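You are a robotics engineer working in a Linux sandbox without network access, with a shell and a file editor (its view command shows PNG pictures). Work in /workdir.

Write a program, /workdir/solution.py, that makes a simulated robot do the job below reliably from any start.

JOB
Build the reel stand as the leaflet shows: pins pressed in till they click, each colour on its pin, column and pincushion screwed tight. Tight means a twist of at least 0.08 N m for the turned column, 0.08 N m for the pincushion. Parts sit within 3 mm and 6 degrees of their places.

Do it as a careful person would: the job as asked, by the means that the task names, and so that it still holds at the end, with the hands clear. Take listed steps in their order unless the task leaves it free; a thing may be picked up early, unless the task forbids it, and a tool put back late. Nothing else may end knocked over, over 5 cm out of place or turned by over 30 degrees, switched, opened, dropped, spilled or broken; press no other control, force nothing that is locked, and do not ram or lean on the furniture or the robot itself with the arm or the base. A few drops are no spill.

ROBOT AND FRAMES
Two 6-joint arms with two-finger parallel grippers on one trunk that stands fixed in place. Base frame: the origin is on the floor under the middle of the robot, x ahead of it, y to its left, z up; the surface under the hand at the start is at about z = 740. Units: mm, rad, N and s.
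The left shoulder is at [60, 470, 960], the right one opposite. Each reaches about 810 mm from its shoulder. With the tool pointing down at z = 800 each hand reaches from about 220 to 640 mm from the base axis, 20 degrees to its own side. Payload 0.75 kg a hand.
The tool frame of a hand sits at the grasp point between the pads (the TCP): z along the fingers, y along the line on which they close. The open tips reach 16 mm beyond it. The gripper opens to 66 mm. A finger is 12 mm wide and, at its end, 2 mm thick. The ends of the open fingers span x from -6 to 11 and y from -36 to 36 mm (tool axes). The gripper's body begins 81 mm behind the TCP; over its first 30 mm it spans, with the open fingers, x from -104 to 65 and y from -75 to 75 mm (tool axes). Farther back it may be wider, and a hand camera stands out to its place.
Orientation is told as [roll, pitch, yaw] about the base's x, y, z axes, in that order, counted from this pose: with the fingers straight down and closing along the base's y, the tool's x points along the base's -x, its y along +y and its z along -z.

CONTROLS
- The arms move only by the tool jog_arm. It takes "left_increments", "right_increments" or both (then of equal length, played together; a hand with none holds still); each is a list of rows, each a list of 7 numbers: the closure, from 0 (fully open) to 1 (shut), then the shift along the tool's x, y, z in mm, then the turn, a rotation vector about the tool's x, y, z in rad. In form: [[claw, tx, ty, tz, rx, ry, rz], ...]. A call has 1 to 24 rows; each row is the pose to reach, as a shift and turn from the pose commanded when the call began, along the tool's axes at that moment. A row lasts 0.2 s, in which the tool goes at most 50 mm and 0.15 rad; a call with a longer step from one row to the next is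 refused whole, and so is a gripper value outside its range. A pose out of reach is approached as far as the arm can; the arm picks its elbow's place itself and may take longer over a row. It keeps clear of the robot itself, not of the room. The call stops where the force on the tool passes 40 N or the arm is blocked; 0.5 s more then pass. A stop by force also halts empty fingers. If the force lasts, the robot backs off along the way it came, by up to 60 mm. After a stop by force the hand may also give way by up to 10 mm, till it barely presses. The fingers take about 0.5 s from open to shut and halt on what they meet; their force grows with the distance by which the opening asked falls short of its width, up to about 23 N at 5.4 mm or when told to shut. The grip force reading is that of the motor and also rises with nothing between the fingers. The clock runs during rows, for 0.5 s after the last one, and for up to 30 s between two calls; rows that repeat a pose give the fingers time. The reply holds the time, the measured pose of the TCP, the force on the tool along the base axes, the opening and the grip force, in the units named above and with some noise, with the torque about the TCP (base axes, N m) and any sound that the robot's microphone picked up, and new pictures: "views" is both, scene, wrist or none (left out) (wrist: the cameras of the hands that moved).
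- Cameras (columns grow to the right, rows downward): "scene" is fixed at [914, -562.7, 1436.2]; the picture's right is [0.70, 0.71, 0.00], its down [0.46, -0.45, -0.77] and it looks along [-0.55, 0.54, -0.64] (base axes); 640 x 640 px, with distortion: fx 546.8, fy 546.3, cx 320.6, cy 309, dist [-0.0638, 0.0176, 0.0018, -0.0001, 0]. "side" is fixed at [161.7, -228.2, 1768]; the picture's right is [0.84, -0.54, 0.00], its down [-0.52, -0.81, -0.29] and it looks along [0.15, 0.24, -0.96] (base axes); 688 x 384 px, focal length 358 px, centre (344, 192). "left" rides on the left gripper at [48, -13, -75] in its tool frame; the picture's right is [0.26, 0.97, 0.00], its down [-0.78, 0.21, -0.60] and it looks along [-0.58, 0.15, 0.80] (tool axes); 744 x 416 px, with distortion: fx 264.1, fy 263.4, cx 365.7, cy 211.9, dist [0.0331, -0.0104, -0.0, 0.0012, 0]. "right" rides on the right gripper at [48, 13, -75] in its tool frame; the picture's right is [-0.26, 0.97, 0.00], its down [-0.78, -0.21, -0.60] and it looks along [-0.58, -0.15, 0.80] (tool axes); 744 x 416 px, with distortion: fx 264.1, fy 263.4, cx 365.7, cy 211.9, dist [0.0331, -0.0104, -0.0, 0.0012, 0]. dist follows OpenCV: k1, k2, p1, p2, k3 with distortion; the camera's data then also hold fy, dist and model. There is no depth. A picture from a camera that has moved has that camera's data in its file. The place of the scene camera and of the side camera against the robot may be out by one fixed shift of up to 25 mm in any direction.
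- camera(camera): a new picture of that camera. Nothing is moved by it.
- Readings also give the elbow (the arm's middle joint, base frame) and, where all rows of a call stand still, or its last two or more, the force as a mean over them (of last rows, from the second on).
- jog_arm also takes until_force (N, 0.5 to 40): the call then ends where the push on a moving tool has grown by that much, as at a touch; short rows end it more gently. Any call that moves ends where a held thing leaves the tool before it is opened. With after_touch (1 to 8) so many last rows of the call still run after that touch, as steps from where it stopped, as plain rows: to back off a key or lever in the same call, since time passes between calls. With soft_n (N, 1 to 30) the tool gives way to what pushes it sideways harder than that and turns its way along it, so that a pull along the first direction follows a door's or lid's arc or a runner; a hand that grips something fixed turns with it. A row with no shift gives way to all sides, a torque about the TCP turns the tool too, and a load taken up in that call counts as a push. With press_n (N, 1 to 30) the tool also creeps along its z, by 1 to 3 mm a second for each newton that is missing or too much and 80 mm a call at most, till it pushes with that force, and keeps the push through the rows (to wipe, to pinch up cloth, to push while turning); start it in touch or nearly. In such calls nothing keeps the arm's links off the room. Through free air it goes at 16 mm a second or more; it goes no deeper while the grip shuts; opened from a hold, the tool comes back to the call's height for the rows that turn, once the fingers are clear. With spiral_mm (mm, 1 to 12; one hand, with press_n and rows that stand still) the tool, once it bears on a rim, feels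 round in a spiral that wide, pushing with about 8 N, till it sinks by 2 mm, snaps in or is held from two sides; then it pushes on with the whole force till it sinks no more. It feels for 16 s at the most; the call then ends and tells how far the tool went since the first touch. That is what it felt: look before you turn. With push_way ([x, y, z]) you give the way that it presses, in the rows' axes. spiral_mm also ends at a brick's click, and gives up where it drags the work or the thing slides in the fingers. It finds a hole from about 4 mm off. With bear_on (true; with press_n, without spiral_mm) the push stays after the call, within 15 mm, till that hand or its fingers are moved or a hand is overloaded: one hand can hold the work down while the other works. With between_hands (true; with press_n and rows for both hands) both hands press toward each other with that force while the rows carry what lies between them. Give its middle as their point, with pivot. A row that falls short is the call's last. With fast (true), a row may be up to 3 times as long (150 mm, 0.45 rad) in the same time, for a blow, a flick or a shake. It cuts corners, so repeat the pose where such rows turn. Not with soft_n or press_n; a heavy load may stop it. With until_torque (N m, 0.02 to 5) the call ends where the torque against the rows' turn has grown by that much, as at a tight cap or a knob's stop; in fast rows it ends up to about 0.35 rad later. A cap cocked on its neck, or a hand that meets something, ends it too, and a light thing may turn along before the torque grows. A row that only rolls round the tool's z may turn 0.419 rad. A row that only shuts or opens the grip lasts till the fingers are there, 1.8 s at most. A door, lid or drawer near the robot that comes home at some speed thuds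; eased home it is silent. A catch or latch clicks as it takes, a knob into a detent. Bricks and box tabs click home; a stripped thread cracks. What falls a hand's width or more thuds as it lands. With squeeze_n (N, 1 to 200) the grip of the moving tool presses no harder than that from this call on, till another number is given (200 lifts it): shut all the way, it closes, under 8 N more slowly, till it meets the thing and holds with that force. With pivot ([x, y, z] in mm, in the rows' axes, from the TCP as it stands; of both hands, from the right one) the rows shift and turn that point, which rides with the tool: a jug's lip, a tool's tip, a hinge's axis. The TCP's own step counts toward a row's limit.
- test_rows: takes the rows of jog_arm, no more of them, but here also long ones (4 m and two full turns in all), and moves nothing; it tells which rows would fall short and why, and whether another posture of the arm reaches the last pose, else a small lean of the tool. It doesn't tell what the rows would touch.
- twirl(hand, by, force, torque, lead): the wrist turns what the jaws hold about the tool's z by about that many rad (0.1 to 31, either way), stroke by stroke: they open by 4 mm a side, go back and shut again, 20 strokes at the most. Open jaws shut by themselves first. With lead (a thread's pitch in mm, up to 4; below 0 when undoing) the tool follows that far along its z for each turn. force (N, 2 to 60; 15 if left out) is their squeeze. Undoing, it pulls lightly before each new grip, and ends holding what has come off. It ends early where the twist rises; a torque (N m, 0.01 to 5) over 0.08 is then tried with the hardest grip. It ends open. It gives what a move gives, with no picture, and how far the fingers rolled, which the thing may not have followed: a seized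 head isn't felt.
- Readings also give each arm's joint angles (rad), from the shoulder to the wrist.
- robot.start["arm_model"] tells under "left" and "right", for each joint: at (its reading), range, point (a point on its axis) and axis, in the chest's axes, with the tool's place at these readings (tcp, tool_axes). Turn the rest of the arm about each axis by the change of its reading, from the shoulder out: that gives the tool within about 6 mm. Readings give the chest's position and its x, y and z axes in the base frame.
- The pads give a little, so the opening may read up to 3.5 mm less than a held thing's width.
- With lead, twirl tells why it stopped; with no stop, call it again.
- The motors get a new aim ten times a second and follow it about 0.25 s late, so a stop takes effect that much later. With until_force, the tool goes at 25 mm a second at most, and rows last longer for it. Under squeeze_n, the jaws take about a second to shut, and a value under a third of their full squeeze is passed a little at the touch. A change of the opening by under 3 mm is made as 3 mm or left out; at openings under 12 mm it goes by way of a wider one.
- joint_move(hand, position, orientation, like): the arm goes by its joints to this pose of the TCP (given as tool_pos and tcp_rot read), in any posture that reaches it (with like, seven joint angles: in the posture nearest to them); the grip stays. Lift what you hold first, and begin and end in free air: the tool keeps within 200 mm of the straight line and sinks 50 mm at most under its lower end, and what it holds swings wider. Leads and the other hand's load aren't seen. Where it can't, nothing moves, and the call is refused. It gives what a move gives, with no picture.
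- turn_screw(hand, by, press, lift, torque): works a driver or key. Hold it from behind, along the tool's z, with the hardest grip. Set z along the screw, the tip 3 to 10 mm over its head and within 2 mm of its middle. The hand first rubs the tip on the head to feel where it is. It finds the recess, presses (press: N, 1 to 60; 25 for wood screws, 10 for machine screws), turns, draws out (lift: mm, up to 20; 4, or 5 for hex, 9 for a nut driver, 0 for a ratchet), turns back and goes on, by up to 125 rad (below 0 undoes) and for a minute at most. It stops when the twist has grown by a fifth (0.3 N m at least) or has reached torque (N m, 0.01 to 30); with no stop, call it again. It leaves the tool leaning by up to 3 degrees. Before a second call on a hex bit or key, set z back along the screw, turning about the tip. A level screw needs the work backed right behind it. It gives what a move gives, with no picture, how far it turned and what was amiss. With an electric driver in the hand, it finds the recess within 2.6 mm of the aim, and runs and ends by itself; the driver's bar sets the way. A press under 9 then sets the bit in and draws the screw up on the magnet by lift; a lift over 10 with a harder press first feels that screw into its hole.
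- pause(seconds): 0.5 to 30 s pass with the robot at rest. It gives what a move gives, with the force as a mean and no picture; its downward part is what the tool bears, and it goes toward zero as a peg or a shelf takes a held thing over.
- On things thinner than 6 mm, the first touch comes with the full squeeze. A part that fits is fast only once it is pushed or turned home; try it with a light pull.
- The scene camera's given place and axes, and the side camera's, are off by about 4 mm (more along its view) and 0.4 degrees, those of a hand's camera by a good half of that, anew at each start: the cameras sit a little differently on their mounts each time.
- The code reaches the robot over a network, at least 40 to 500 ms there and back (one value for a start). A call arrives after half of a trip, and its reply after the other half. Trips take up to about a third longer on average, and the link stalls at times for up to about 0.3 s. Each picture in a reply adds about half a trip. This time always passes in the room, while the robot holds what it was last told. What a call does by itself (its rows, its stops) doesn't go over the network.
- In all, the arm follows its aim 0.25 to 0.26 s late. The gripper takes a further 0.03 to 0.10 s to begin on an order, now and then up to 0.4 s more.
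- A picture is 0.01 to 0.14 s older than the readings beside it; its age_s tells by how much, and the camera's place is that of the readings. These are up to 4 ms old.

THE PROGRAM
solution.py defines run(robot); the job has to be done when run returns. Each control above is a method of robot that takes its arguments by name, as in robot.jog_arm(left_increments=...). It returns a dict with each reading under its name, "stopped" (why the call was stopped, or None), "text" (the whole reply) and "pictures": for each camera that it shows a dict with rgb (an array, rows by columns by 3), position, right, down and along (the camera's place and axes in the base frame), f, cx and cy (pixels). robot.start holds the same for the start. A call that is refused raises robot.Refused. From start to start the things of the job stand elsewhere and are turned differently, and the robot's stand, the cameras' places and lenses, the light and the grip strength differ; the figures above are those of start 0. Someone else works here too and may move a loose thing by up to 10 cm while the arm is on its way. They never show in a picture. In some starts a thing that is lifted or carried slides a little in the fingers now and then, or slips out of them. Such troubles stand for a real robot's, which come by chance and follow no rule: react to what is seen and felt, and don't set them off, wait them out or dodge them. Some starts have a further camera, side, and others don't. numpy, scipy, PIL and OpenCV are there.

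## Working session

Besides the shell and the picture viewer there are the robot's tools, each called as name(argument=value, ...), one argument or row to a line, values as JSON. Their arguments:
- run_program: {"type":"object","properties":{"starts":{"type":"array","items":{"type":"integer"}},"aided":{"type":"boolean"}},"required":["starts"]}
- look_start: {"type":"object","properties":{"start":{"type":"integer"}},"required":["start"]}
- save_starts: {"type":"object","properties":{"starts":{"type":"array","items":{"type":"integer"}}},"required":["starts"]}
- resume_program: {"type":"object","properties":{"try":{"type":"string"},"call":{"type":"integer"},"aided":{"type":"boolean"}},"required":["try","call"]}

Start 0 reads:
time: 0.0
left_tool_pos: [364.4, 204.2, 979.5]
left_tcp_rot: [0.012, 0.014, 0.0]
left_contact_force: [-0.3, -0.3, -0.2]
left_ft_torque: [-0.04, 0.03, 0.0]
left_opening: 66.0
left_grasp_force: 0.0
left_joint angles: [0.717, 0.188, 0.0, 1.599, 0.002, 1.374, 0.716]
left_elbow: [145.9, 394.8, 1243.0]
right_tool_pos: [279.8, -69.9, 1050.7]
right_tcp_rot: [-0.018, 0.009, 0.005]
right_contact_force: [-0.1, -0.7, -0.5]
right_ft_torque: [-0.01, 0.0, 0.01]
right_opening: 66.0
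right_grasp_force: 0.1
right_joint angles: [1.068, 0.361, 0.0, 1.105, 0.0, 1.693, 1.063]
right_elbow: [138.1, -327.9, 1220.0]
chest position: [-0.0, 0.1, 960.0]
chest axes: [[1.0, 0.0, 0.0], [0.0, 1.0, 0.0], [0.0, 0.0, 1.0]]
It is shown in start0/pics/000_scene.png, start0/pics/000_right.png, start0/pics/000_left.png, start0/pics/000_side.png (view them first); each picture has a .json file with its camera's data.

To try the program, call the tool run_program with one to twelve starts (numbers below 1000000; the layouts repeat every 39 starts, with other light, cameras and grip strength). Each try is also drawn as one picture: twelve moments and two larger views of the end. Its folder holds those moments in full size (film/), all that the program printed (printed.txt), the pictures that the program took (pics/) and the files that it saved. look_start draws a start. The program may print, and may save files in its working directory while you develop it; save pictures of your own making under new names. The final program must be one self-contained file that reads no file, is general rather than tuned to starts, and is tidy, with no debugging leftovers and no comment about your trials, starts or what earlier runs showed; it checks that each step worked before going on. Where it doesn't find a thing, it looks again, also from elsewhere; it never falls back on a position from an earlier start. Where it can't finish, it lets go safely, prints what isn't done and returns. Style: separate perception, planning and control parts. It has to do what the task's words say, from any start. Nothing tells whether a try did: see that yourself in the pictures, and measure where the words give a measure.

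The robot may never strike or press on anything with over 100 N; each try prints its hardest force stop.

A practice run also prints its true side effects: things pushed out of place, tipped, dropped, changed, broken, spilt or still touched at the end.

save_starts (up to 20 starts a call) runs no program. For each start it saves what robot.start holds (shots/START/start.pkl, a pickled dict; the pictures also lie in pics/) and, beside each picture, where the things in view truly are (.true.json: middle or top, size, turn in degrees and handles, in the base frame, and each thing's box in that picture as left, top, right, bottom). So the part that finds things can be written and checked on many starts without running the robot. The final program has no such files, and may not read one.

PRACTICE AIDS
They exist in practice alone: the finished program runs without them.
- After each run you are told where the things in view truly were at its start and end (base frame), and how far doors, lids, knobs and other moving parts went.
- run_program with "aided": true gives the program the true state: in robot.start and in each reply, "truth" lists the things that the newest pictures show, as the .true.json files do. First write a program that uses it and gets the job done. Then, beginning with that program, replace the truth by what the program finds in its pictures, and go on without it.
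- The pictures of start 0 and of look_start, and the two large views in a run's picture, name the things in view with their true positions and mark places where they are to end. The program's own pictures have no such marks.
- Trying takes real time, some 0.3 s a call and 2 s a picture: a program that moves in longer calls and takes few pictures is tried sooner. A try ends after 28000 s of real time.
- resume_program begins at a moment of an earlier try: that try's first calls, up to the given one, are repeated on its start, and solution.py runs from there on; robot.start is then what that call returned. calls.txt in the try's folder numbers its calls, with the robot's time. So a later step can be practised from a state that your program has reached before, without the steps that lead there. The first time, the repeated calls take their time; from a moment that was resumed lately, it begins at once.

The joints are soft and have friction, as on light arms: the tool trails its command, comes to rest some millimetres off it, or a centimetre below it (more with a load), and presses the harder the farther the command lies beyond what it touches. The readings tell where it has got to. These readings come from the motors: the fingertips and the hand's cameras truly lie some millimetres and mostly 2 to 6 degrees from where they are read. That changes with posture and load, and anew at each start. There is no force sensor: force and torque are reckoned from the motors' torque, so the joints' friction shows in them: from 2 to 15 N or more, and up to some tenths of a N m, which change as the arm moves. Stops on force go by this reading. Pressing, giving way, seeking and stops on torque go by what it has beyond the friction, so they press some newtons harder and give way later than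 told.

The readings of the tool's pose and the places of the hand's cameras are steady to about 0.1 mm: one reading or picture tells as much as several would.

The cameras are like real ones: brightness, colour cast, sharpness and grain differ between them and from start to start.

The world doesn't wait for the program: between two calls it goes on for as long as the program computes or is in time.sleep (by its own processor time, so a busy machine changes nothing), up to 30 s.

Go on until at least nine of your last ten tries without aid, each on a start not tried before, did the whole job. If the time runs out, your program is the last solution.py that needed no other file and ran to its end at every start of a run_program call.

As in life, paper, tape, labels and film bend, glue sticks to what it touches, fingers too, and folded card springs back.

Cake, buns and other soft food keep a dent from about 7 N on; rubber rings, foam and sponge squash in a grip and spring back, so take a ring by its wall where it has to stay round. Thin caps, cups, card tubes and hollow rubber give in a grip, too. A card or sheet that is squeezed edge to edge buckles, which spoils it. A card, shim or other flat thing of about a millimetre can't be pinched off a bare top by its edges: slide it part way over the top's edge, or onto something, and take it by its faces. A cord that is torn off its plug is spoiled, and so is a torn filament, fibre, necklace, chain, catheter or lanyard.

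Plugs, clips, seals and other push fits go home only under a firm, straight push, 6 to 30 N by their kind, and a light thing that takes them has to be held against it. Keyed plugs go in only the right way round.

```bash
cd /workdir; ls -laR . | head -60; nproc; free -g; python3 -c "import numpy, scipy, cv2, PIL; print(numpy.__version__, scipy.__version__, cv2.__version__, PIL.__version__)"; python3 --version
```

```text
.:
total 16
drwxr-xr-x  4 agent agent 4096 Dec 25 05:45 .
drwxr-xr-x 22 root  root  4096 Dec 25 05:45 ..
drwxr-xr-x  2 agent agent 4096 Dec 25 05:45 pics
drwxr-xr-x  3 agent agent 4096 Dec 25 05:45 start0

./pics:
total 8
drwxr-xr-x 2 agent agent 4096 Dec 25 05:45 .
drwxr-xr-x 4 agent agent 4096 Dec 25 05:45 ..

./start0:
total 12
drwxr-xr-x 3 agent agent 4096 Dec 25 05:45 .
drwxr-xr-x 4 agent agent 4096 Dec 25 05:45 ..
drwxr-xr-x 2 agent agent 4096 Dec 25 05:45 pics

./start0/pics:
total 1688
drwxr-xr-x 2 agent agent   4096 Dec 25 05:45 .
drwxr-xr-x 3 agent agent   4096 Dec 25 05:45 ..
-rw-r--r-- 1 agent agent    270 Jan  1  1970 000_left.json
-rw-r--r-- 1 agent agent 355303 Jan  1  1970 000_left.png
-rw-r--r-- 1 agent agent    273 Jan  1  1970 000_right.json
-rw-r--r-- 1 agent agent 451069 Jan  1  1970 000_right.png
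-rw-r--r-- 1 agent agent    274 Jan  1  1970 000_scene.json
-rw-r--r-- 1 agent agent 570275 Jan  1  1970 000_scene.png
-rw-r--r-- 1 agent agent    196 Jan  1  1970 000_side.json
-rw-r--r-- 1 agent agent 317620 Jan  1  1970 000_side.png
2
               total        used        free      shared  buff/cache   available
Mem:               3           0           3           0           0           3
Swap:              0           0           0
2.3.5 1.16.1 4.12.0 12.3.0
Python 3.13.15
```

View /workdir/start0/pics/000_scene.png

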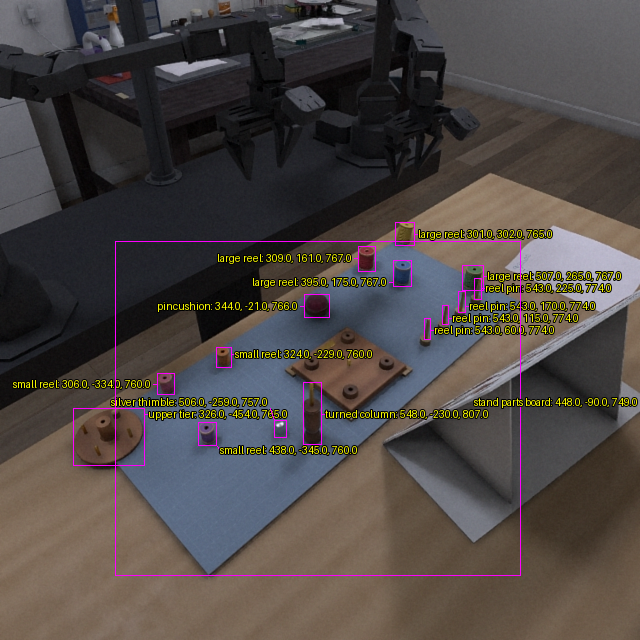

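View /workdir/start0/pics/000_right.png

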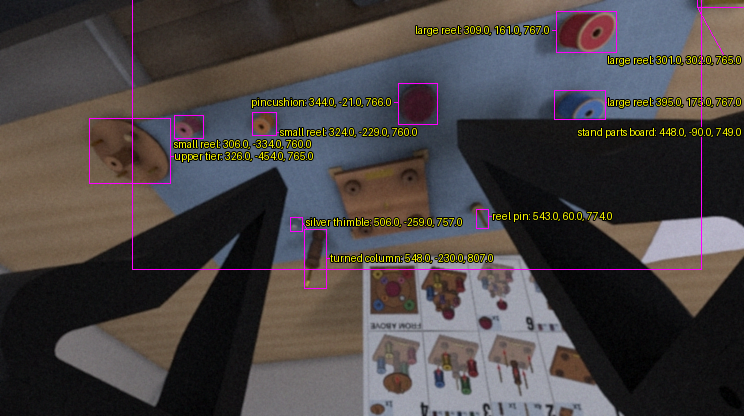

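View /workdir/start0/pics/000_left.png

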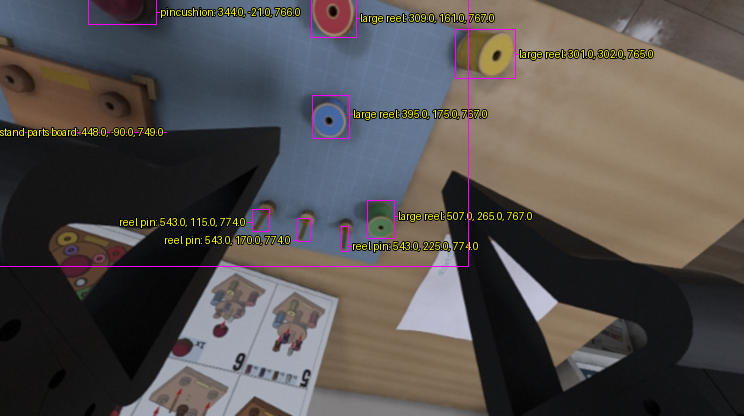

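View /workdir/start0/pics/000_side.png

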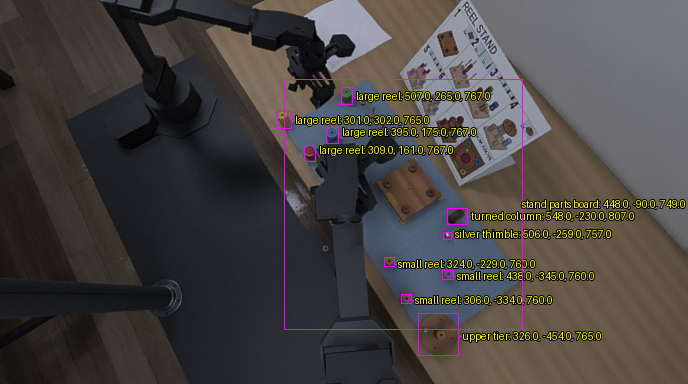

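save_starts(
  starts=[0,1,2,3,4,5,6,7,8,9,10,11,12,13,14,15,16,17,18,19],
)

```text
shots/0: start.pkl, pics/000_scene.true.json, pics/000_right.true.json, pics/000_left.true.json, pics/000_side.true.json
shots/1: start.pkl, pics/000_scene.true.json, pics/000_right.true.json, pics/000_left.true.json, pics/000_side.true.json
shots/2: start.pkl, pics/000_scene.true.json, pics/000_right.true.json, pics/000_left.true.json, pics/000_side.true.json
shots/3: start.pkl, pics/000_scene.true.json, pics/000_right.true.json, pics/000_left.true.json, pics/000_side.true.json
shots/4: start.pkl, pics/000_scene.true.json, pics/000_right.true.json, pics/000_left.true.json, pics/000_side.true.json
shots/5: start.pkl, pics/000_scene.true.json, pics/000_right.true.json, pics/000_left.true.json, pics/000_side.true.json
shots/6: start.pkl, pics/000_scene.true.json, pics/000_right.true.json, pics/000_left.true.json, pics/000_side.true.json
shots/7: start.pkl, pics/000_scene.true.json, pics/000_right.true.json, pics/000_left.true.json, pics/000_side.true.json
shots/8: start.pkl, pics/000_scene.true.json, pics/000_right.true.json, pics/000_left.true.json, pics/000_side.true.json
shots/9: start.pkl, pics/000_scene.true.json, pics/000_right.true.json, pics/000_left.true.json, pics/000_side.true.json
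shots/10: start.pkl, pics/000_scene.true.json, pics/000_right.true.json, pics/000_left.true.json, pics/000_side.true.json
shots/11: start.pkl, pics/000_scene.true.json, pics/000_right.true.json, pics/000_left.true.json, pics/000_side.true.json
shots/12: start.pkl, pics/000_scene.true.json, pics/000_right.true.json, pics/000_left.true.json, pics/000_side.true.json
shots/13: start.pkl, pics/000_scene.true.json, pics/000_right.true.json, pics/000_left.true.json, pics/000_side.true.json
shots/14: start.pkl, pics/000_scene.true.json, pics/000_right.true.json, pics/000_left.true.json, pics/000_side.true.json
shots/15: start.pkl, pics/000_scene.true.json, pics/000_right.true.json, pics/000_left.true.json, pics/000_side.true.json
shots/16: start.pkl, pics/000_scene.true.json, pics/000_right.true.json, pics/000_left.true.json, pics/000_side.true.json
shots/17: start.pkl, pics/000_scene.true.json, pics/000_right.true.json, pics/000_left.true.json, pics/000_side.true.json
shots/18: start.pkl, pics/000_scene.true.json, pics/000_right.true.json, pics/000_left.true.json, pics/000_side.true.json
shots/19: start.pkl, pics/000_scene.true.json, pics/000_right.true.json, pics/000_left.true.json, pics/000_side.true.json
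```

```bash
cd /workdir; cat start0/pics/*.json; ls -R shots | head -40
```

```text
{"position": [319.4, 190.5, 1055.1], "right": [-0.2549, 0.9668, 0.0143], "down": [0.7844, 0.198, 0.5878], "along": [0.5655, 0.161, -0.8089], "f": 264.1, "cx": 365.7, "cy": 211.9, "fy": 263.4, "dist": [0.0331, -0.0104, -0.0, 0.0012, 0], "model": "radial", "age_s": 0.032}{"position": [233.0, -56.1, 1126.2], "right": [0.252, 0.9676, -0.0191], "down": [0.7819, -0.1919, 0.5932], "along": [0.5702, -0.1645, -0.8048], "f": 264.1, "cx": 365.7, "cy": 211.9, "fy": 263.4, "dist": [0.0331, -0.0104, -0.0, 0.0012, 0], "model": "radial", "age_s": 0.037}{"position": [914.0, -562.7, 1436.2], "right": [0.7039, 0.7103, 0.0], "down": [0.4551, -0.451, -0.7678], "along": [-0.5454, 0.5405, -0.6407], "f": 546.8, "cx": 320.6, "cy": 309.0, "fy": 546.3, "dist": [-0.0638, 0.0176, 0.0018, -0.0001, 0], "model": "radial", "age_s": 0.048}{"position": [161.7, -228.2, 1768.0], "right": [0.8407, -0.5415, 0.0], "down": [-0.5189, -0.8056, -0.286], "along": [0.1549, 0.2404, -0.9582], "f": 357.8, "cx": 344.0, "cy": 192.0, "age_s": 0.106}shots:
0
1
10
11
12
13
14
15
16
17
18
19
2
3
4
5
6
7
8
9

shots/0:
pics
start.pkl

shots/0/pics:
000_left.json
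000_left.png
000_left.true.json
000_right.json
000_right.png
000_right.true.json
000_scene.json
000_scene.png
000_scene.true.json
000_side.json
000_side.png
000_side.true.json
```

```bash
cd /workdir; cat shots/0/pics/000_scene.true.json; echo; python3 -c "
import pickle
s=pickle.load(open('shots/0/start.pkl','rb'))
for k,v in s.items():
    if k=='pictures':
        for c,p in v.items(): print(c,{a:(b.shape if hasattr(b,'shape') else b) for a,b in p.items()})
    else: print(k,':',v)
"
```

```text
{"time_s": 0.0, "things": [{"name": "large reel", "centre": [309.0, 161.0, 767.0], "size": [34.0, 34.0, 42.0], "yaw": 120.0, "tilt": 0, "foot_top_z": [746.0, 788.0], "box": [358, 246, 375, 271]}, {"name": "large reel", "centre": [301.0, 302.0, 765.0], "size": [34.0, 34.0, 42.0], "yaw": -172.0, "tilt": 15, "foot_top_z": [739.0, 790.0], "box": [395, 222, 414, 245]}, {"name": "large reel", "centre": [395.0, 175.0, 767.0], "size": [34.0, 34.0, 42.0], "yaw": 174.0, "tilt": 0, "foot_top_z": [746.0, 788.0], "box": [393, 260, 411, 286]}, {"name": "large reel", "centre": [507.0, 265.0, 767.0], "size": [34.0, 34.0, 42.0], "yaw": 70.0, "tilt": 0, "foot_top_z": [746.0, 788.0], "box": [462, 265, 483, 290]}, {"name": "small reel", "centre": [306.0, -334.0, 760.0], "size": [23.0, 23.0, 28.0], "yaw": -174.0, "tilt": 0, "foot_top_z": [746.0, 774.0], "box": [157, 373, 174, 394]}, {"name": "small reel", "centre": [438.0, -345.0, 760.0], "size": [23.0, 23.0, 28.0], "yaw": 123.0, "tilt": 0, "foot_top_z": [746.0, 774.0], "box": [198, 422, 216, 445]}, {"name": "small reel", "centre": [324.0, -229.0, 760.0], "size": [23.0, 23.0, 28.0], "yaw": 71.0, "tilt": 0, "foot_top_z": [746.0, 774.0], "box": [216, 347, 231, 367]}, {"name": "upper tier", "centre": [326.0, -454.0, 765.0], "size": [102.0, 102.0, 38.0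], "yaw": -4.0, "tilt": 0, "foot_top_z": [746.0, 784.0], "box": [73, 408, 144, 465]}, {"name": "silver thimble", "centre": [506.0, -259.0, 757.0], "size": [18.0, 18.0, 22.0], "yaw": 94.0, "tilt": 0, "foot_top_z": [746.0, 768.0], "box": [274, 420, 286, 437]}, {"name": "reel pin", "centre": [543.0, 225.0, 774.0], "size": [6.0, 6.0, 57.0], "yaw": -90.0, "tilt": 0, "foot_top_z": [746.0, 803.0], "box": [474, 278, 481, 299]}, {"name": "reel pin", "centre": [543.0, 170.0, 774.0], "size": [6.0, 6.0, 57.0], "yaw": -90.0, "tilt": 0, "foot_top_z": [746.0, 803.0], "box": [458, 291, 465, 312]}, {"name": "reel pin", "centre": [543.0, 115.0, 774.0], "size": [6.0, 6.0, 57.0], "yaw": -90.0, "tilt": 0, "foot_top_z": [746.0, 803.0], "box": [442, 305, 448, 324]}, {"name": "reel pin", "centre": [543.0, 60.0, 774.0], "size": [6.0, 6.0, 57.0], "yaw": -90.0, "tilt": 0, "foot_top_z": [746.0, 803.0], "box": [424, 318, 430, 339]}, {"name": "turned column", "centre": [548.0, -230.0, 807.0], "size": [26.0, 26.0, 123.0], "yaw": -90.0, "tilt": 0, "foot_top_z": [746.0, 869.0], "box": [303, 382, 321, 444]}, {"name": "pincushion", "centre": [344.0, -21.0, 766.0], "size": [48.0, 48.0, 40.0], "yaw": 93.0, "tilt": 0, "foot_top_z": [746.0, 786.0], "box": [304, 294, 329, 317]}, {"name": "stand parts board", "centre": [448.0, -90.0, 749.0], "size": [760.0, 320.0, 18.0], "yaw": -90.0, "tilt": 0, "foot_top_z": [740.0, 758.0], "box": [115, 241, 520, 575]}]}
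stopped : None
text : time: 0.0
left_tool_pos: [364.4, 204.2, 979.5]
left_tcp_rot: [0.012, 0.014, 0.0]
left_contact_force: [-0.3, -0.3, -0.2]
left_ft_torque: [-0.04, 0.03, 0.0]
left_opening: 66.0
left_grasp_force: 0.0
left_joint angles: [0.717, 0.188, 0.0, 1.599, 0.002, 1.374, 0.716]
left_elbow: [145.9, 394.8, 1243.0]
right_tool_pos: [279.8, -69.9, 1050.7]
right_tcp_rot: [-0.018, 0.009, 0.005]
right_contact_force: [-0.1, -0.7, -0.5]
right_ft_torque: [-0.01, 0.0, 0.01]
right_opening: 66.0
right_grasp_force: 0.1
right_joint angles: [1.068, 0.361, 0.0, 1.105, 0.0, 1.693, 1.063]
right_elbow: [138.1, -327.9, 1220.0]
chest position: [-0.0, 0.1, 960.0]
chest axes: [[1.0, 0.0, 0.0], [0.0, 1.0, 0.0], [0.0, 0.0, 1.0]]
time : 0.0
left_tool_pos : [364.4, 204.2, 979.5]
left_tcp_rot : [0.012, 0.014, 0.0]
left_contact_force : [-0.3, -0.3, -0.2]
left_ft_torque : [-0.04, 0.03, 0.0]
left_opening : 66.0
left_grasp_force : 0.0
left_joint angles : [0.717, 0.188, 0.0, 1.599, 0.002, 1.374, 0.716]
left_elbow : [145.9, 394.8, 1243.0]
right_tool_pos : [279.8, -69.9, 1050.7]
right_tcp_rot : [-0.018, 0.009, 0.005]
right_contact_force : [-0.1, -0.7, -0.5]
right_ft_torque : [-0.01, 0.0, 0.01]
right_opening : 66.0
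right_grasp_force : 0.1
right_joint angles : [1.068, 0.361, 0.0, 1.105, 0.0, 1.693, 1.063]
right_elbow : [138.1, -327.9, 1220.0]
chest position : [-0.0, 0.1, 960.0]
chest axes : [[1.0, 0.0, 0.0], [0.0, 1.0, 0.0], [0.0, 0.0, 1.0]]
scene {'position': (3,), 'right': (3,), 'down': (3,), 'along': (3,), 'f': 546.8, 'cx': 320.6, 'cy': 309.0, 'fy': 546.3, 'dist': (5,), 'model': 'radial', 'age_s': 0.048, 'rgb': (640, 640, 3)}
right {'position': (3,), 'right': (3,), 'down': (3,), 'along': (3,), 'f': 264.1, 'cx': 365.7, 'cy': 211.9, 'fy': 263.4, 'dist': (5,), 'model': 'radial', 'age_s': 0.037, 'rgb': (416, 744, 3)}
left {'position': (3,), 'right': (3,), 'down': (3,), 'along': (3,), 'f': 264.1, 'cx': 365.7, 'cy': 211.9, 'fy': 263.4, 'dist': (5,), 'model': 'radial', 'age_s': 0.032, 'rgb': (416, 744, 3)}
side {'position': (3,), 'right': (3,), 'down': (3,), 'along': (3,), 'f': 357.8, 'cx': 344.0, 'cy': 192.0, 'age_s': 0.106, 'rgb': (384, 688, 3)}
arm_model : {'left': {'at': [0.71733, 0.18867, 0.0, 1.59837, 0.00122, 1.37357, 0.71611], 'range': [[-3.05433, 3.05433], [-1.81514, 1.22173], [0.0, 0.0], [0.03491, 3.10669], [-3.05433, 3.05433], [-1.8326, 2.19911], [-3.05433, 3.05433]], 'point': [[60.0, 470.0, -48.0], [60.0, 470.0, 0.0], [60.0, 470.0, 0.0], [146.5, 394.5, 283.5], [293.7, 266.1, 240.6], [367.3, 201.9, 219.1], [365.7, 203.2, 114.4]], 'axis': [[0.0, 0.0, -1.0], [0.6574, 0.7536, 0.0], [0.0, 0.0, 0.0], [0.6574, 0.7536, 0.0], [-0.736, 0.642, 0.2147], [0.6572, 0.7538, -0.0012], [0.0152, -0.0117, 0.9998]], 'slides': [False, False, False, False, False, False, False], 'tcp': [364.3, 204.3, 19.4], 'tool_axes': [[-0.9999, 0.0001, 0.0144], [0.0003, 0.9999, 0.0117], [-0.0144, 0.0117, -0.9998]]}, 'right': {'at': [1.06814, 0.36181, 0.0, 1.10567, 0.00052, 1.69349, 1.06256], 'range': [[-3.05433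, 3.05433], [-1.81514, 1.22173], [0.0, 0.0], [0.03491, 3.10669], [-3.05433, 3.05433], [-1.8326, 2.19911], [-3.05433, 3.05433]], 'point': [[60.0, -470.0, -48.1], [60.0, -470.0, 0.0], [60.0, -470.0, 0.0], [138.0, -328.2, 259.5], [233.8, -153.8, 280.1], [281.7, -66.7, 290.5], [280.7, -68.4, 185.7]], 'axis': [[0.0, 0.0, 1.0], [-0.8763, 0.4818, 0.0], [0.0, 0.0, 0.0], [-0.8763, 0.4818, 0.0], [0.4792, 0.8716, 0.1032], [-0.8763, 0.4817, 0.0006], [-0.0098, -0.0167, -0.9998]], 'slides': [False, False, False, False, False, False, False], 'tcp': [279.9, -70.0, 90.8], 'tool_axes': [[-0.9999, -0.0048, 0.0091], [-0.005, 0.9998, -0.0167], [-0.009, -0.0167, -0.9998]]}}
```

save_starts(
  starts=[20,21,22,23,24,25,26,27,28,29,30,31,32,33,34,35,36,37,38],
)

```text
shots/20: start.pkl, pics/000_scene.true.json, pics/000_right.true.json, pics/000_left.true.json, pics/000_side.true.json
shots/21: start.pkl, pics/000_scene.true.json, pics/000_right.true.json, pics/000_left.true.json, pics/000_side.true.json
shots/22: start.pkl, pics/000_scene.true.json, pics/000_right.true.json, pics/000_left.true.json, pics/000_side.true.json
shots/23: start.pkl, pics/000_scene.true.json, pics/000_right.true.json, pics/000_left.true.json, pics/000_side.true.json
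shots/24: start.pkl, pics/000_scene.true.json, pics/000_right.true.json, pics/000_left.true.json, pics/000_side.true.json
shots/25: start.pkl, pics/000_scene.true.json, pics/000_right.true.json, pics/000_left.true.json, pics/000_side.true.json
shots/26: start.pkl, pics/000_scene.true.json, pics/000_right.true.json, pics/000_left.true.json, pics/000_side.true.json
shots/27: start.pkl, pics/000_scene.true.json, pics/000_right.true.json, pics/000_left.true.json, pics/000_side.true.json
shots/28: start.pkl, pics/000_scene.true.json, pics/000_right.true.json, pics/000_left.true.json, pics/000_side.true.json
shots/29: start.pkl, pics/000_scene.true.json, pics/000_right.true.json, pics/000_left.true.json, pics/000_side.true.json
shots/30: start.pkl, pics/000_scene.true.json, pics/000_right.true.json, pics/000_left.true.json, pics/000_side.true.json
shots/31: start.pkl, pics/000_scene.true.json, pics/000_right.true.json, pics/000_left.true.json, pics/000_side.true.json
shots/32: start.pkl, pics/000_scene.true.json, pics/000_right.true.json, pics/000_left.true.json, pics/000_side.true.json
shots/33: start.pkl, pics/000_scene.true.json, pics/000_right.true.json, pics/000_left.true.json, pics/000_side.true.json
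shots/34: start.pkl, pics/000_scene.true.json, pics/000_right.true.json, pics/000_left.true.json, pics/000_side.true.json
shots/35: start.pkl, pics/000_scene.true.json, pics/000_right.true.json, pics/000_left.true.json, pics/000_side.true.json
shots/36: start.pkl, pics/000_scene.true.json, pics/000_right.true.json, pics/000_left.true.json, pics/000_side.true.json
shots/37: start.pkl, pics/000_scene.true.json, pics/000_right.true.json, pics/000_left.true.json, pics/000_side.true.json
shots/38: start.pkl, pics/000_scene.true.json, pics/000_right.true.json, pics/000_left.true.json, pics/000_side.true.json
```

```bash
cd /workdir; mkdir -p v; cat > tools_m.py <<'E'
import cv2, numpy as np, sys
def montage(ims, cols, scale=1.0, labels=None):
    h=max(i.shape[0] for i in ims); w=max(i.shape[1] for i in ims)
    rows=(len(ims)+cols-1)//cols
    M=np.zeros((rows*h,cols*w,3),np.uint8)
    for k,i in enumerate(ims):
        r,c=divmod(k,cols); M[r*h:r*h+i.shape[0],c*w:c*w+i.shape[1]]=i
        if labels: cv2.putText(M,str(labels[k]),(c*w+5,r*h+22),0,0.7,(0,255,255),2)
    if scale!=1: M=cv2.resize(M,None,fx=scale,fy=scale,interpolation=cv2.INTER_AREA if scale<1 else cv2.INTER_CUBIC)
    return M
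E
python3 -c "
from tools_m import *
ims=[cv2.imread(f'shots/{i}/pics/000_scene.png') for i in range(1,10)]
cv2.imwrite('v/a.png',montage(ims,3,1,list(range(1,10))))
i=cv2.imread('shots/0/pics/000_side.png')
cv2.imwrite('v/b.png',cv2.resize(i[0:230,350:580],None,fx=5,fy=5,interpolation=cv2.INTER_CUBIC))
"
python3 - <<'E'
import json,glob,pickle
for i in range(39):
    th={}
    for f in glob.glob(f'shots/{i}/pics/*.true.json'):
        for t in json.load(open(f))['things']:
            th[(t['name'],tuple(t['centre']))]=t
    s=pickle.load(open(f'shots/{i}/start.pkl','rb'))
    print(i, list(s['pictures']), s['pictures']['scene']['position'].round(), s['left_tool_pos'], s['right_tool_pos'], s['chest position'], s['arm_model']['left']['point'][1])
    print('    ', '; '.join(f"{k[0].split()[0][:3]}{k[0].split()[-1][:3]} {int(k[1][0])},{int(k[1][1])},{int(k[1][2])}" + (f" T{t['tilt']}" if t['tilt'] else '')+ (f" y{t['yaw']}" if 'board' in k[0] else '') for k,t in sorted(th.items())))
E
```

```text
0 ['scene', 'right', 'left', 'side'] [ 914. -563. 1436.] [364.4, 204.2, 979.5] [279.8, -69.9, 1050.7] [-0.0, 0.1, 960.0] [60.0, 470.0, 0.0]
     larree 301,302,765 T15; larree 309,161,767; larree 395,175,767; larree 507,265,767; pinpin 344,-21,766; reepin 543,60,774; reepin 543,115,774; reepin 543,170,774; reepin 543,225,774; silthi 506,-259,757; smaree 306,-334,760; smaree 324,-229,760; smaree 438,-345,760; staboa 448,-90,749 y-90.0; turcol 548,-230,807; upptie 326,-454,765
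1 ['scene', 'right', 'left', 'side'] [ 806. -613. 1522.] [330.3, 256.3, 1062.6] [347.3, -53.9, 1012.4] [-0.1, -0.1, 959.9] [60.0, 470.0, 0.0]
     larree 290,238,767; larree 298,2,767; larree 438,276,767; larree 496,197,767; pinpin 384,9,766; reepin 543,60,774; reepin 543,115,774; reepin 543,170,774; reepin 543,225,774; silthi 314,70,757; smaree 312,-403,760; smaree 330,-148,760; smaree 407,-364,760; staboa 448,-90,749 y-90.0; turcol 548,-230,807; upptie 399,-468,765
2 ['scene', 'right', 'left', 'side'] [ 801.  526. 1800.] [261.9, 125.8, 1075.2] [385.7, -156.9, 957.4] [-0.1, 0.0, 959.9] [60.0, 470.0, 0.0]
     larree 307,113,767; larree 362,-1,767; larree 440,77,767; larree 461,173,767; pinpin 364,-120,766; reepin 543,-40,774; reepin 543,15,774; reepin 543,70,774; reepin 543,125,774; silthi 309,-248,757; smaree 314,-183,760; smaree 487,-558,760; smaree 622,-382,756 T17; staboa 448,-190,749 y-90.0; turcol 548,-330,807; upptie 386,-559,765
3 ['scene', 'right', 'left', 'side'] [ -20.  444. 1545.] [385.9, 328.2, 1077.0] [348.4, -41.4, 955.8] [-0.1, 0.1, 960.0] [60.0, 470.0, 0.0]
     larree 290,265,767; larree 375,179,767; larree 401,274,767; larree 490,64,767; pinpin 376,-63,766; reepin 543,60,774; reepin 543,115,774; reepin 543,170,774; reepin 543,225,774; silthi 315,20,757; smaree 265,-154,751 T90; smaree 273,-403,756 T17; smaree 435,-296,760; staboa 448,-90,749 y-90.0; turcol 548,-230,807; upptie 362,-413,765
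4 ['scene', 'right', 'left', 'side'] [ 325.  774. 1821.] [449.2, 305.1, 985.9] [339.5, -92.9, 1008.8] [-0.1, 0.0, 959.8] [60.0, 470.0, 0.0]
     larree 323,125,764 T13; larree 349,-140,767; larree 380,205,767; larree 404,144,767; pinpin 409,-54,766; reepin 593,60,774; reepin 593,115,774; reepin 593,170,774; reepin 593,225,774; silthi 513,-241,757; smaree 348,-317,760; smaree 458,-250,760; smaree 483,-307,760; staboa 498,-90,749 y-90.0; turcol 598,-230,807; upptie 371,-432,765
5 ['scene', 'right', 'left', 'side'] [ 815. -626. 1356.] [374.0, 184.6, 994.8] [343.9, -71.6, 979.4] [0.1, 0.1, 960.1] [60.0, 470.0, 0.0]
     larree 291,140,767; larree 393,298,765 T19; larree 502,118,767; larree 504,184,767; pinpin 456,40,766; reepin 543,60,774; reepin 543,115,774; reepin 543,170,774; reepin 543,225,774; silthi 264,-178,749 T90; smaree 274,-342,756 T17; smaree 310,-278,760; smaree 595,-348,760; staboa 448,-90,749 y-90.0; turcol 548,-230,807; upptie 434,-343,765
6 ['scene', 'right', 'left', 'side'] [ 905.  403. 1519.] [405.5, 317.8, 994.0] [335.5, -107.5, 1005.6] [0.1, -0.0, 959.9] [60.0, 470.0, 0.0]
     larree 275,275,764 T15; larree 306,134,767; larree 394,289,767; larree 484,300,765 T17; pinpin 376,-101,766; reepin 543,60,774; reepin 543,115,774; reepin 543,170,774; reepin 543,225,774; silthi 498,104,757; smaree 296,-453,760; smaree 314,-123,760; smaree 423,-311,760; staboa 448,-90,749 y-90.0; turcol 548,-230,807; upptie 582,-414,765
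7 ['scene', 'right', 'left', 'side'] [  48.  743. 1794.] [353.8, 223.2, 1024.2] [282.7, -58.2, 1086.8] [0.1, 0.2, 959.9] [60.0, 470.0, 0.0]
     larree 294,-31,767; larree 307,165,767; larree 308,253,767; larree 506,298,765 T19; pinpin 423,49,766; reepin 543,60,774; reepin 543,115,774; reepin 543,170,774; reepin 543,225,774; silthi 377,124,757; smaree 268,-187,751 T90; smaree 402,-330,760; smaree 599,-392,760; staboa 448,-90,749 y-90.0; turcol 548,-230,807; upptie 403,-480,764 T6
8 ['scene', 'right', 'left', 'side'] [ 914. -248. 1625.] [385.9, 368.9, 1057.6] [350.4, 13.6, 954.9] [0.0, 0.1, 960.0] [60.0, 470.0, 0.0]
     larree 291,4,767; larree 294,277,767; larree 387,357,767; larree 494,350,767; pinpin 372,161,766; reepin 543,160,774; reepin 543,215,774; reepin 543,270,774; reepin 543,325,774; silthi 499,-171,757; smaree 268,-192,751 T90; smaree 297,-263,760; smaree 333,-210,760; staboa 448,10,749 y-90.0; turcol 548,-130,807; upptie 582,-314,765
9 ['scene', 'right', 'left', 'side'] [ 815. -469. 1578.] [346.8, 234.0, 1008.7] [338.5, -96.9, 995.9] [0.1, 0.2, 960.2] [60.0, 470.0, 0.0]
     larree 296,118,767; larree 323,283,767; larree 450,308,764 T11; larree 484,77,767; pinpin 359,-44,766; reepin 543,60,774; reepin 543,115,774; reepin 543,170,774; reepin 543,225,774; silthi 433,-208,757; smaree 292,-141,760; smaree 344,-433,760; smaree 398,-321,760; staboa 448,-90,749 y-90.0; turcol 548,-230,807; upptie 489,-400,765
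10 ['scene', 'right', 'left', 'side'] [  90. -679. 1550.] [347.3, 232.7, 1035.6] [275.6, -85.3, 1047.1] [-0.1, 0.1, 960.1] [60.0, 470.0, 0.0]
     larree 271,-82,764 T12; larree 319,194,767; larree 358,308,764 T12; larree 487,36,767; pinpin 379,-92,766; reepin 543,60,774; reepin 543,115,774; reepin 543,170,774; reepin 543,225,774; silthi 275,-182,751; smaree 328,-436,760; smaree 405,-300,760; smaree 452,-277,760; staboa 448,-90,749 y-90.0; turcol 548,-230,807; upptie 521,-418,765
11 ['scene', 'right', 'left', 'side'] [ 718. -657. 1472.] [369.0, 195.6, 1028.3] [390.2, -144.2, 957.2] [-0.1, 0.1, 959.9] [60.0, 470.0, 0.0]
     larree 300,150,767; larree 425,127,767; larree 446,190,767; larree 485,107,767; pinpin 361,-106,766; reepin 543,60,774; reepin 543,115,774; reepin 543,170,774; reepin 543,225,774; silthi 429,-275,757; smaree 298,-202,760; smaree 405,-334,760; smaree 525,-303,760; staboa 448,-90,749 y-90.0; turcol 548,-230,807; upptie 489,-409,765
12 ['scene', 'right', 'left', 'side'] [ 366. -709. 1547.] [417.3, 363.0, 1042.8] [284.9, -45.0, 1053.0] [0.1, -0.1, 960.0] [60.0, 470.0, 0.0]
     larree 272,247,767; larree 286,353,764 T15; larree 388,322,767; larree 436,181,767; pinpin 335,128,766; reepin 493,110,774; reepin 493,165,774; reepin 493,220,774; reepin 493,275,774; silthi 269,117,757; smaree 282,63,760; smaree 387,-286,760; smaree 399,-350,760; staboa 398,-40,749 y-90.0; turcol 498,-180,807; upptie 544,-348,765
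13 ['scene', 'right', 'left', 'side'] [-386.  436. 1716.] [383.2, 164.6, 985.5] [313.4, -164.0, 1081.4] [0.0, 0.1, 959.9] [60.0, 470.0, 0.0]
     larree 280,186,765 T19; larree 311,75,767; larree 325,-33,767; larree 335,-99,767; pinpin 462,-14,766; reepin 543,10,774; reepin 543,65,774; reepin 543,120,774; reepin 543,175,774; silthi 491,-251,757; smaree 418,-288,760; smaree 424,-512,760; smaree 585,-416,760; staboa 448,-140,749 y-90.0; turcol 548,-280,807; upptie 455,-402,765
14 ['scene', 'right', 'left', 'side'] [ 757.  461. 1474.] [373.5, 187.0, 983.3] [325.4, -134.9, 1019.0] [-0.0, 0.1, 960.0] [60.0, 470.0, 0.0]
     larree 312,94,767; larree 318,239,767; larree 401,205,767; larree 504,117,767; pinpin 350,-29,766; reepin 543,60,774; reepin 543,115,774; reepin 543,170,774; reepin 543,225,774; silthi 388,90,757; smaree 294,-306,760; smaree 315,-425,760; smaree 421,-239,760; staboa 448,-90,749 y-90.0; turcol 548,-230,807; upptie 474,-367,765
15 ['scene', 'right', 'left', 'side'] [ 203. -720. 1558.] [308.2, 175.0, 1062.3] [278.4, -76.7, 1082.8] [-0.1, -0.0, 960.0] [60.0, 470.0, 0.0]
     larree 272,-100,764 T12; larree 319,-31,767; larree 484,50,767; larree 506,235,767; pinpin 342,57,766; reepin 543,60,774; reepin 543,115,774; reepin 543,170,774; reepin 543,225,774; silthi 441,-228,757; smaree 358,-190,760; smaree 395,-432,760; smaree 411,-282,760; staboa 448,-90,749 y-90.0; turcol 548,-230,807; upptie 552,-422,765
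16 ['scene', 'right', 'left', 'side'] [ 626.  811. 1720.] [365.6, 201.6, 995.9] [379.8, -172.0, 980.0] [0.1, -0.1, 960.0] [60.0, 470.0, 0.0]
     larree 291,156,767; larree 301,262,767; larree 320,-30,767; larree 405,177,767; pinpin 438,82,766; reepin 543,60,774; reepin 543,115,774; reepin 543,170,774; reepin 543,225,774; silthi 307,-211,757; smaree 313,-168,760; smaree 414,-281,760; smaree 631,-388,751 T90; staboa 448,-90,749 y-90.0; turcol 548,-230,807; upptie 507,-447,765
17 ['scene', 'right', 'left', 'side'] [ 251. -730. 1604.] [325.4, 138.0, 1021.3] [269.9, -103.3, 1061.4] [-0.1, 0.2, 960.0] [60.0, 470.0, 0.0]
     larree 278,34,765 T17; larree 332,143,767; larree 431,123,767; larree 493,-70,767; pinpin 342,-214,766; reepin 543,-40,774; reepin 543,15,774; reepin 543,70,774; reepin 543,125,774; silthi 623,-348,749 T90; smaree 306,-152,760; smaree 467,-564,760; smaree 563,-517,760; staboa 448,-190,749 y-90.0; turcol 548,-330,807; upptie 447,-454,765
18 ['scene', 'right', 'left', 'side'] [ 227. -821. 1442.] [374.6, 183.9, 989.7] [328.4, -129.3, 985.0] [0.1, 0.0, 960.2] [60.0, 470.0, 0.0]
     larree 275,105,764 T13; larree 358,45,767; larree 410,-250,767; larree 493,64,767; pinpin 353,-59,766; reepin 543,10,774; reepin 543,65,774; reepin 543,120,774; reepin 543,175,774; silthi 331,-303,757; smaree 294,-360,760; smaree 331,-535,754; smaree 628,-251,751 T90; staboa 448,-140,749 y-90.0; turcol 548,-280,807; upptie 499,-439,765
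19 ['scene', 'right', 'left', 'side'] [  -8.  456. 1936.] [279.7, 75.8, 1069.9] [326.8, -133.3, 1016.1] [0.2, 0.1, 959.9] [60.0, 470.0, 0.0]
     larree 273,-65,764 T13; larree 304,25,767; larree 401,95,767; larree 472,60,767; pinpin 371,-46,766; reepin 543,10,774; reepin 543,65,774; reepin 543,120,774; reepin 543,175,774; silthi 297,-240,757; smaree 294,-398,760; smaree 362,-532,754; smaree 603,-285,760; staboa 448,-140,749 y-90.0; turcol 548,-280,807; upptie 522,-500,765
20 ['scene', 'right', 'left', 'side'] [ 823.  -80. 1665.] [373.3, 187.2, 986.6] [265.5, -114.7, 1068.3] [-0.0, 0.1, 959.9] [60.0, 470.0, 0.0]
     larree 276,-151,767; larree 278,105,767; larree 326,197,767; larree 373,128,767; pinpin 319,-63,766; reepin 493,10,774; reepin 493,65,774; reepin 493,120,774; reepin 493,175,774; silthi 451,1,757; smaree 281,-228,760; smaree 350,-439,760; smaree 423,-374,760; staboa 398,-140,749 y-90.0; turcol 498,-280,807; upptie 488,-495,765
21 ['scene', 'right', 'left', 'side'] [  63. -876. 1363.] [334.2, 113.3, 982.6] [346.9, -233.4, 1001.7] [0.0, 0.2, 960.0] [60.0, 470.0, 0.0]
     larree 220,101,764 T12; larree 280,29,767; larree 352,7,767; larree 447,9,767; pinpin 317,-97,766; reepin 493,-40,774; reepin 493,15,774; reepin 493,70,774; reepin 493,125,774; silthi 295,-343,757; smaree 303,-446,760; smaree 350,-530,760; smaree 358,-338,760; staboa 398,-190,749 y-90.0; turcol 498,-330,807; upptie 485,-420,765
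22 ['scene', 'right', 'left', 'side'] [  91. -646. 1344.] [370.8, 355.3, 1067.0] [286.6, -27.6, 1036.9] [0.1, -0.0, 959.8] [60.0, 470.0, 0.0]
     larree 271,268,764 T11; larree 368,203,767; larree 372,262,767; larree 431,215,767; pinpin 348,-18,766; reepin 543,160,774; reepin 543,215,774; reepin 543,270,774; reepin 543,325,774; silthi 316,-160,757; smaree 397,-292,760; smaree 428,-209,760; smaree 504,138,760; staboa 448,10,749 y-90.0; turcol 548,-130,807; upptie 546,-237,765
23 ['scene', 'right', 'left', 'side'] [ 851. -364. 1703.] [397.7, 292.4, 1004.2] [348.4, -48.7, 1008.6] [0.2, -0.0, 959.9] [60.0, 470.0, 0.0]
     larree 279,210,765 T17; larree 313,337,767; larree 449,231,767; larree 481,175,767; pinpin 378,122,766; reepin 543,110,774; reepin 543,165,774; reepin 543,220,774; reepin 543,275,774; silthi 427,-198,757; smaree 326,-257,760; smaree 352,-99,760; smaree 485,-400,760; staboa 448,-40,749 y-90.0; turcol 548,-180,807; upptie 328,-429,764 T6
24 ['scene', 'right', 'left', 'side'] [ 839. -593. 1438.] [426.8, 354.5, 1016.3] [286.0, -34.4, 1043.8] [-0.2, -0.1, 960.1] [60.0, 470.0, 0.0]
     larree 271,-22,764 T13; larree 294,121,767; larree 395,319,767; larree 474,103,767; pinpin 390,109,766; reepin 543,110,774; reepin 543,165,774; reepin 543,220,774; reepin 543,275,774; silthi 407,-219,757; smaree 332,-380,760; smaree 483,60,760; smaree 622,-232,754; staboa 448,-40,749 y-90.0; turcol 548,-180,807; upptie 450,-398,765
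25 ['scene', 'right', 'left', 'side'] [ 292. -698. 1516.] [395.4, 278.2, 1008.5] [336.3, -107.1, 1019.4] [0.0, -0.1, 960.1] [60.0, 470.0, 0.0]
     larree 354,283,767; larree 463,279,767; larree 479,114,767; larree 540,256,767; pinpin 407,71,766; reepin 593,60,774; reepin 593,115,774; reepin 593,170,774; reepin 593,225,774; silthi 377,-74,757; smaree 361,-290,760; smaree 368,-374,760; smaree 525,-229,760; staboa 498,-90,749 y-90.0; turcol 598,-230,807; upptie 525,-361,765
26 ['scene', 'right', 'left', 'side'] [  43. -723. 1371.] [345.7, 234.7, 1032.7] [282.4, -57.4, 1032.8] [0.1, 0.0, 959.9] [60.0, 470.0, 0.0]
     larree 342,137,767; larree 374,5,767; larree 388,237,767; larree 455,279,767; pinpin 420,-83,766; reepin 593,60,774; reepin 593,115,774; reepin 593,170,774; reepin 593,225,774; silthi 348,-149,757; smaree 427,-143,760; smaree 466,-490,751 T90; smaree 485,-313,760; staboa 498,-90,749 y-90.0; turcol 598,-230,807; upptie 396,-349,765
27 ['scene', 'right', 'left', 'side'] [ 154. -722. 1610.] [341.4, 91.9, 1031.3] [313.4, -164.7, 1087.9] [0.1, -0.1, 960.0] [60.0, 470.0, 0.0]
     larree 315,13,767; larree 359,130,767; larree 458,69,767; larree 501,181,767; pinpin 375,-191,766; reepin 543,-40,774; reepin 543,15,774; reepin 543,70,774; reepin 543,125,774; silthi 483,-73,757; smaree 296,-488,760; smaree 382,-439,760; smaree 414,-306,760; staboa 448,-190,749 y-90.0; turcol 548,-330,807; upptie 498,-511,765
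28 ['scene', 'right', 'left', 'side'] [-573. -627. 2209.] [365.7, 202.5, 1008.2] [388.4, -149.8, 957.1] [-0.1, 0.1, 959.9] [60.0, 470.0, 0.0]
     larree 288,300,765 T18; larree 310,114,767; larree 403,85,767; larree 503,181,767; pinpin 348,-78,766; reepin 543,60,774; reepin 543,115,774; reepin 543,170,774; reepin 543,225,774; silthi 482,-205,757; smaree 265,-279,751 T90; smaree 302,-420,760; smaree 357,-431,760; staboa 448,-90,749 y-90.0; turcol 548,-230,807; upptie 481,-355,765
29 ['scene', 'right', 'left', 'side'] [ 883. -149. 1643.] [342.7, 239.8, 1053.6] [327.1, -133.3, 992.7] [0.1, -0.1, 960.1] [60.0, 470.0, 0.0]
     larree 331,-57,767; larree 343,182,767; larree 379,315,767; larree 440,311,767; pinpin 453,99,766; reepin 543,110,774; reepin 543,165,774; reepin 543,220,774; reepin 543,275,774; silthi 299,59,757; smaree 320,-403,760; smaree 396,-357,760; smaree 400,-186,760; staboa 448,-40,749 y-90.0; turcol 548,-180,807; upptie 505,-379,765
30 ['scene', 'right', 'left', 'side'] [ 147. -684. 1523.] [376.9, 179.6, 983.9] [278.8, -74.1, 1068.8] [0.1, 0.0, 960.0] [60.0, 470.0, 0.0]
     larree 324,118,764 T13; larree 326,-82,764 T15; larree 439,278,767; larree 497,89,767; pinpin 474,25,766; reepin 593,60,774; reepin 593,115,774; reepin 593,170,774; reepin 593,225,774; silthi 518,-208,757; smaree 463,-422,760; smaree 466,-253,760; smaree 585,-450,760; staboa 498,-90,749 y-90.0; turcol 598,-230,807; upptie 603,-342,765
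31 ['scene', 'right', 'left', 'side'] [ -11.  319. 1590.] [424.6, 265.2, 1020.8] [342.1, -82.8, 1000.2] [-0.0, -0.1, 960.0] [60.0, 470.0, 0.0]
     larree 345,204,767; larree 415,243,767; larree 426,90,767; larree 509,193,767; pinpin 396,-97,766; reepin 593,60,774; reepin 593,115,774; reepin 593,170,774; reepin 593,225,774; silthi 533,-228,757; smaree 326,-372,754; smaree 342,15,760; smaree 492,-458,760; staboa 498,-90,749 y-90.0; turcol 598,-230,807; upptie 637,-347,765
32 ['scene', 'right', 'left', 'side'] [-195.  741. 1758.] [317.9, 154.7, 1015.4] [327.5, -131.3, 1004.7] [0.1, -0.2, 960.0] [60.0, 470.0, 0.0]
     larree 271,76,764 T12; larree 308,-11,767; larree 321,240,767; larree 449,284,767; pinpin 432,51,766; reepin 543,60,774; reepin 543,115,774; reepin 543,170,774; reepin 543,225,774; silthi 331,-93,757; smaree 294,-242,760; smaree 410,-391,760; smaree 430,-349,760; staboa 448,-90,749 y-90.0; turcol 548,-230,807; upptie 614,-374,764 T6
33 ['scene', 'right', 'left', 'side'] [ 112.  319. 1631.] [316.5, 158.7, 1037.4] [265.4, -115.7, 1062.4] [0.1, -0.1, 960.0] [60.0, 470.0, 0.0]
     larree 328,43,765 T17; larree 416,-185,767; larree 518,268,767; larree 532,197,767; pinpin 426,54,766; reepin 593,60,774; reepin 593,115,774; reepin 593,170,774; reepin 593,225,774; silthi 377,-27,757; smaree 465,-362,760; smaree 493,-463,760; smaree 501,-210,760; staboa 498,-90,749 y-90.0; turcol 598,-230,807; upptie 618,-360,765
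34 ['scene', 'right', 'left', 'side'] [ 421. -683. 1443.] [454.4, 309.3, 1000.0] [347.9, -47.9, 955.7] [0.1, 0.1, 960.1] [60.0, 470.0, 0.0]
     larree 328,65,767; larree 384,223,767; larree 443,254,767; larree 472,312,767; pinpin 439,135,766; reepin 543,160,774; reepin 543,215,774; reepin 543,270,774; reepin 543,325,774; silthi 349,-144,757; smaree 388,-184,760; smaree 472,-164,760; smaree 560,-345,760; staboa 448,10,749 y-90.0; turcol 548,-130,807; upptie 592,-223,765
35 ['scene', 'right', 'left', 'side'] [ 650. -677. 1462.] [346.8, 312.6, 1084.3] [287.3, -18.9, 1040.0] [0.2, 0.0, 959.8] [60.0, 470.0, 0.0]
     larree 306,-4,767; larree 313,355,767; larree 391,327,767; larree 489,190,767; pinpin 378,116,766; reepin 543,160,774; reepin 543,215,774; reepin 543,270,774; reepin 543,325,774; silthi 466,-177,757; smaree 290,-347,760; smaree 308,113,760; smaree 318,-300,760; staboa 448,10,749 y-90.0; turcol 548,-130,807; upptie 554,-332,765
36 ['scene', 'right', 'left', 'side'] [ 788. -528. 1530.] [354.4, 220.5, 999.8] [325.1, -136.7, 1045.5] [0.0, -0.2, 960.2] [60.0, 470.0, 0.0]
     larree 307,121,767; larree 332,-78,767; larree 448,197,767; larree 504,80,767; pinpin 382,53,766; reepin 543,60,774; reepin 543,115,774; reepin 543,170,774; reepin 543,225,774; silthi 392,-221,757; smaree 289,-320,760; smaree 350,-455,760; smaree 396,-166,760; staboa 448,-90,749 y-90.0; turcol 548,-230,807; upptie 488,-363,765
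37 ['scene', 'right', 'left', 'side'] [ 723.  913. 1545.] [356.5, 218.4, 1006.4] [338.9, -96.1, 993.6] [-0.1, 0.2, 960.0] [60.0, 470.0, 0.0]
     larree 280,117,765 T20; larree 322,215,767; larree 396,216,767; larree 494,251,767; pinpin 356,-62,766; reepin 543,60,774; reepin 543,115,774; reepin 543,170,774; reepin 543,225,774; silthi 326,-188,757; smaree 331,-466,760; smaree 427,-459,760; smaree 599,-277,760; staboa 448,-90,749 y-90.0; turcol 548,-230,807; upptie 538,-430,765
38 ['scene', 'right', 'left', 'side'] [ 244. -660. 1503.] [438.4, 409.6, 1045.6] [349.2, -39.2, 956.0] [0.1, -0.1, 960.0] [60.0, 470.0, 0.0]
     larree 280,219,765 T19; larree 394,-151,767; larree 438,259,767; larree 497,136,767; pinpin 371,30,766; reepin 543,110,774; reepin 543,165,774; reepin 543,220,774; reepin 543,275,774; silthi 270,-98,748 T90; smaree 267,-354,751 T90; smaree 334,-132,760; smaree 515,-373,760; staboa 448,-40,749 y-90.0; turcol 548,-180,807; upptie 462,-250,765
```

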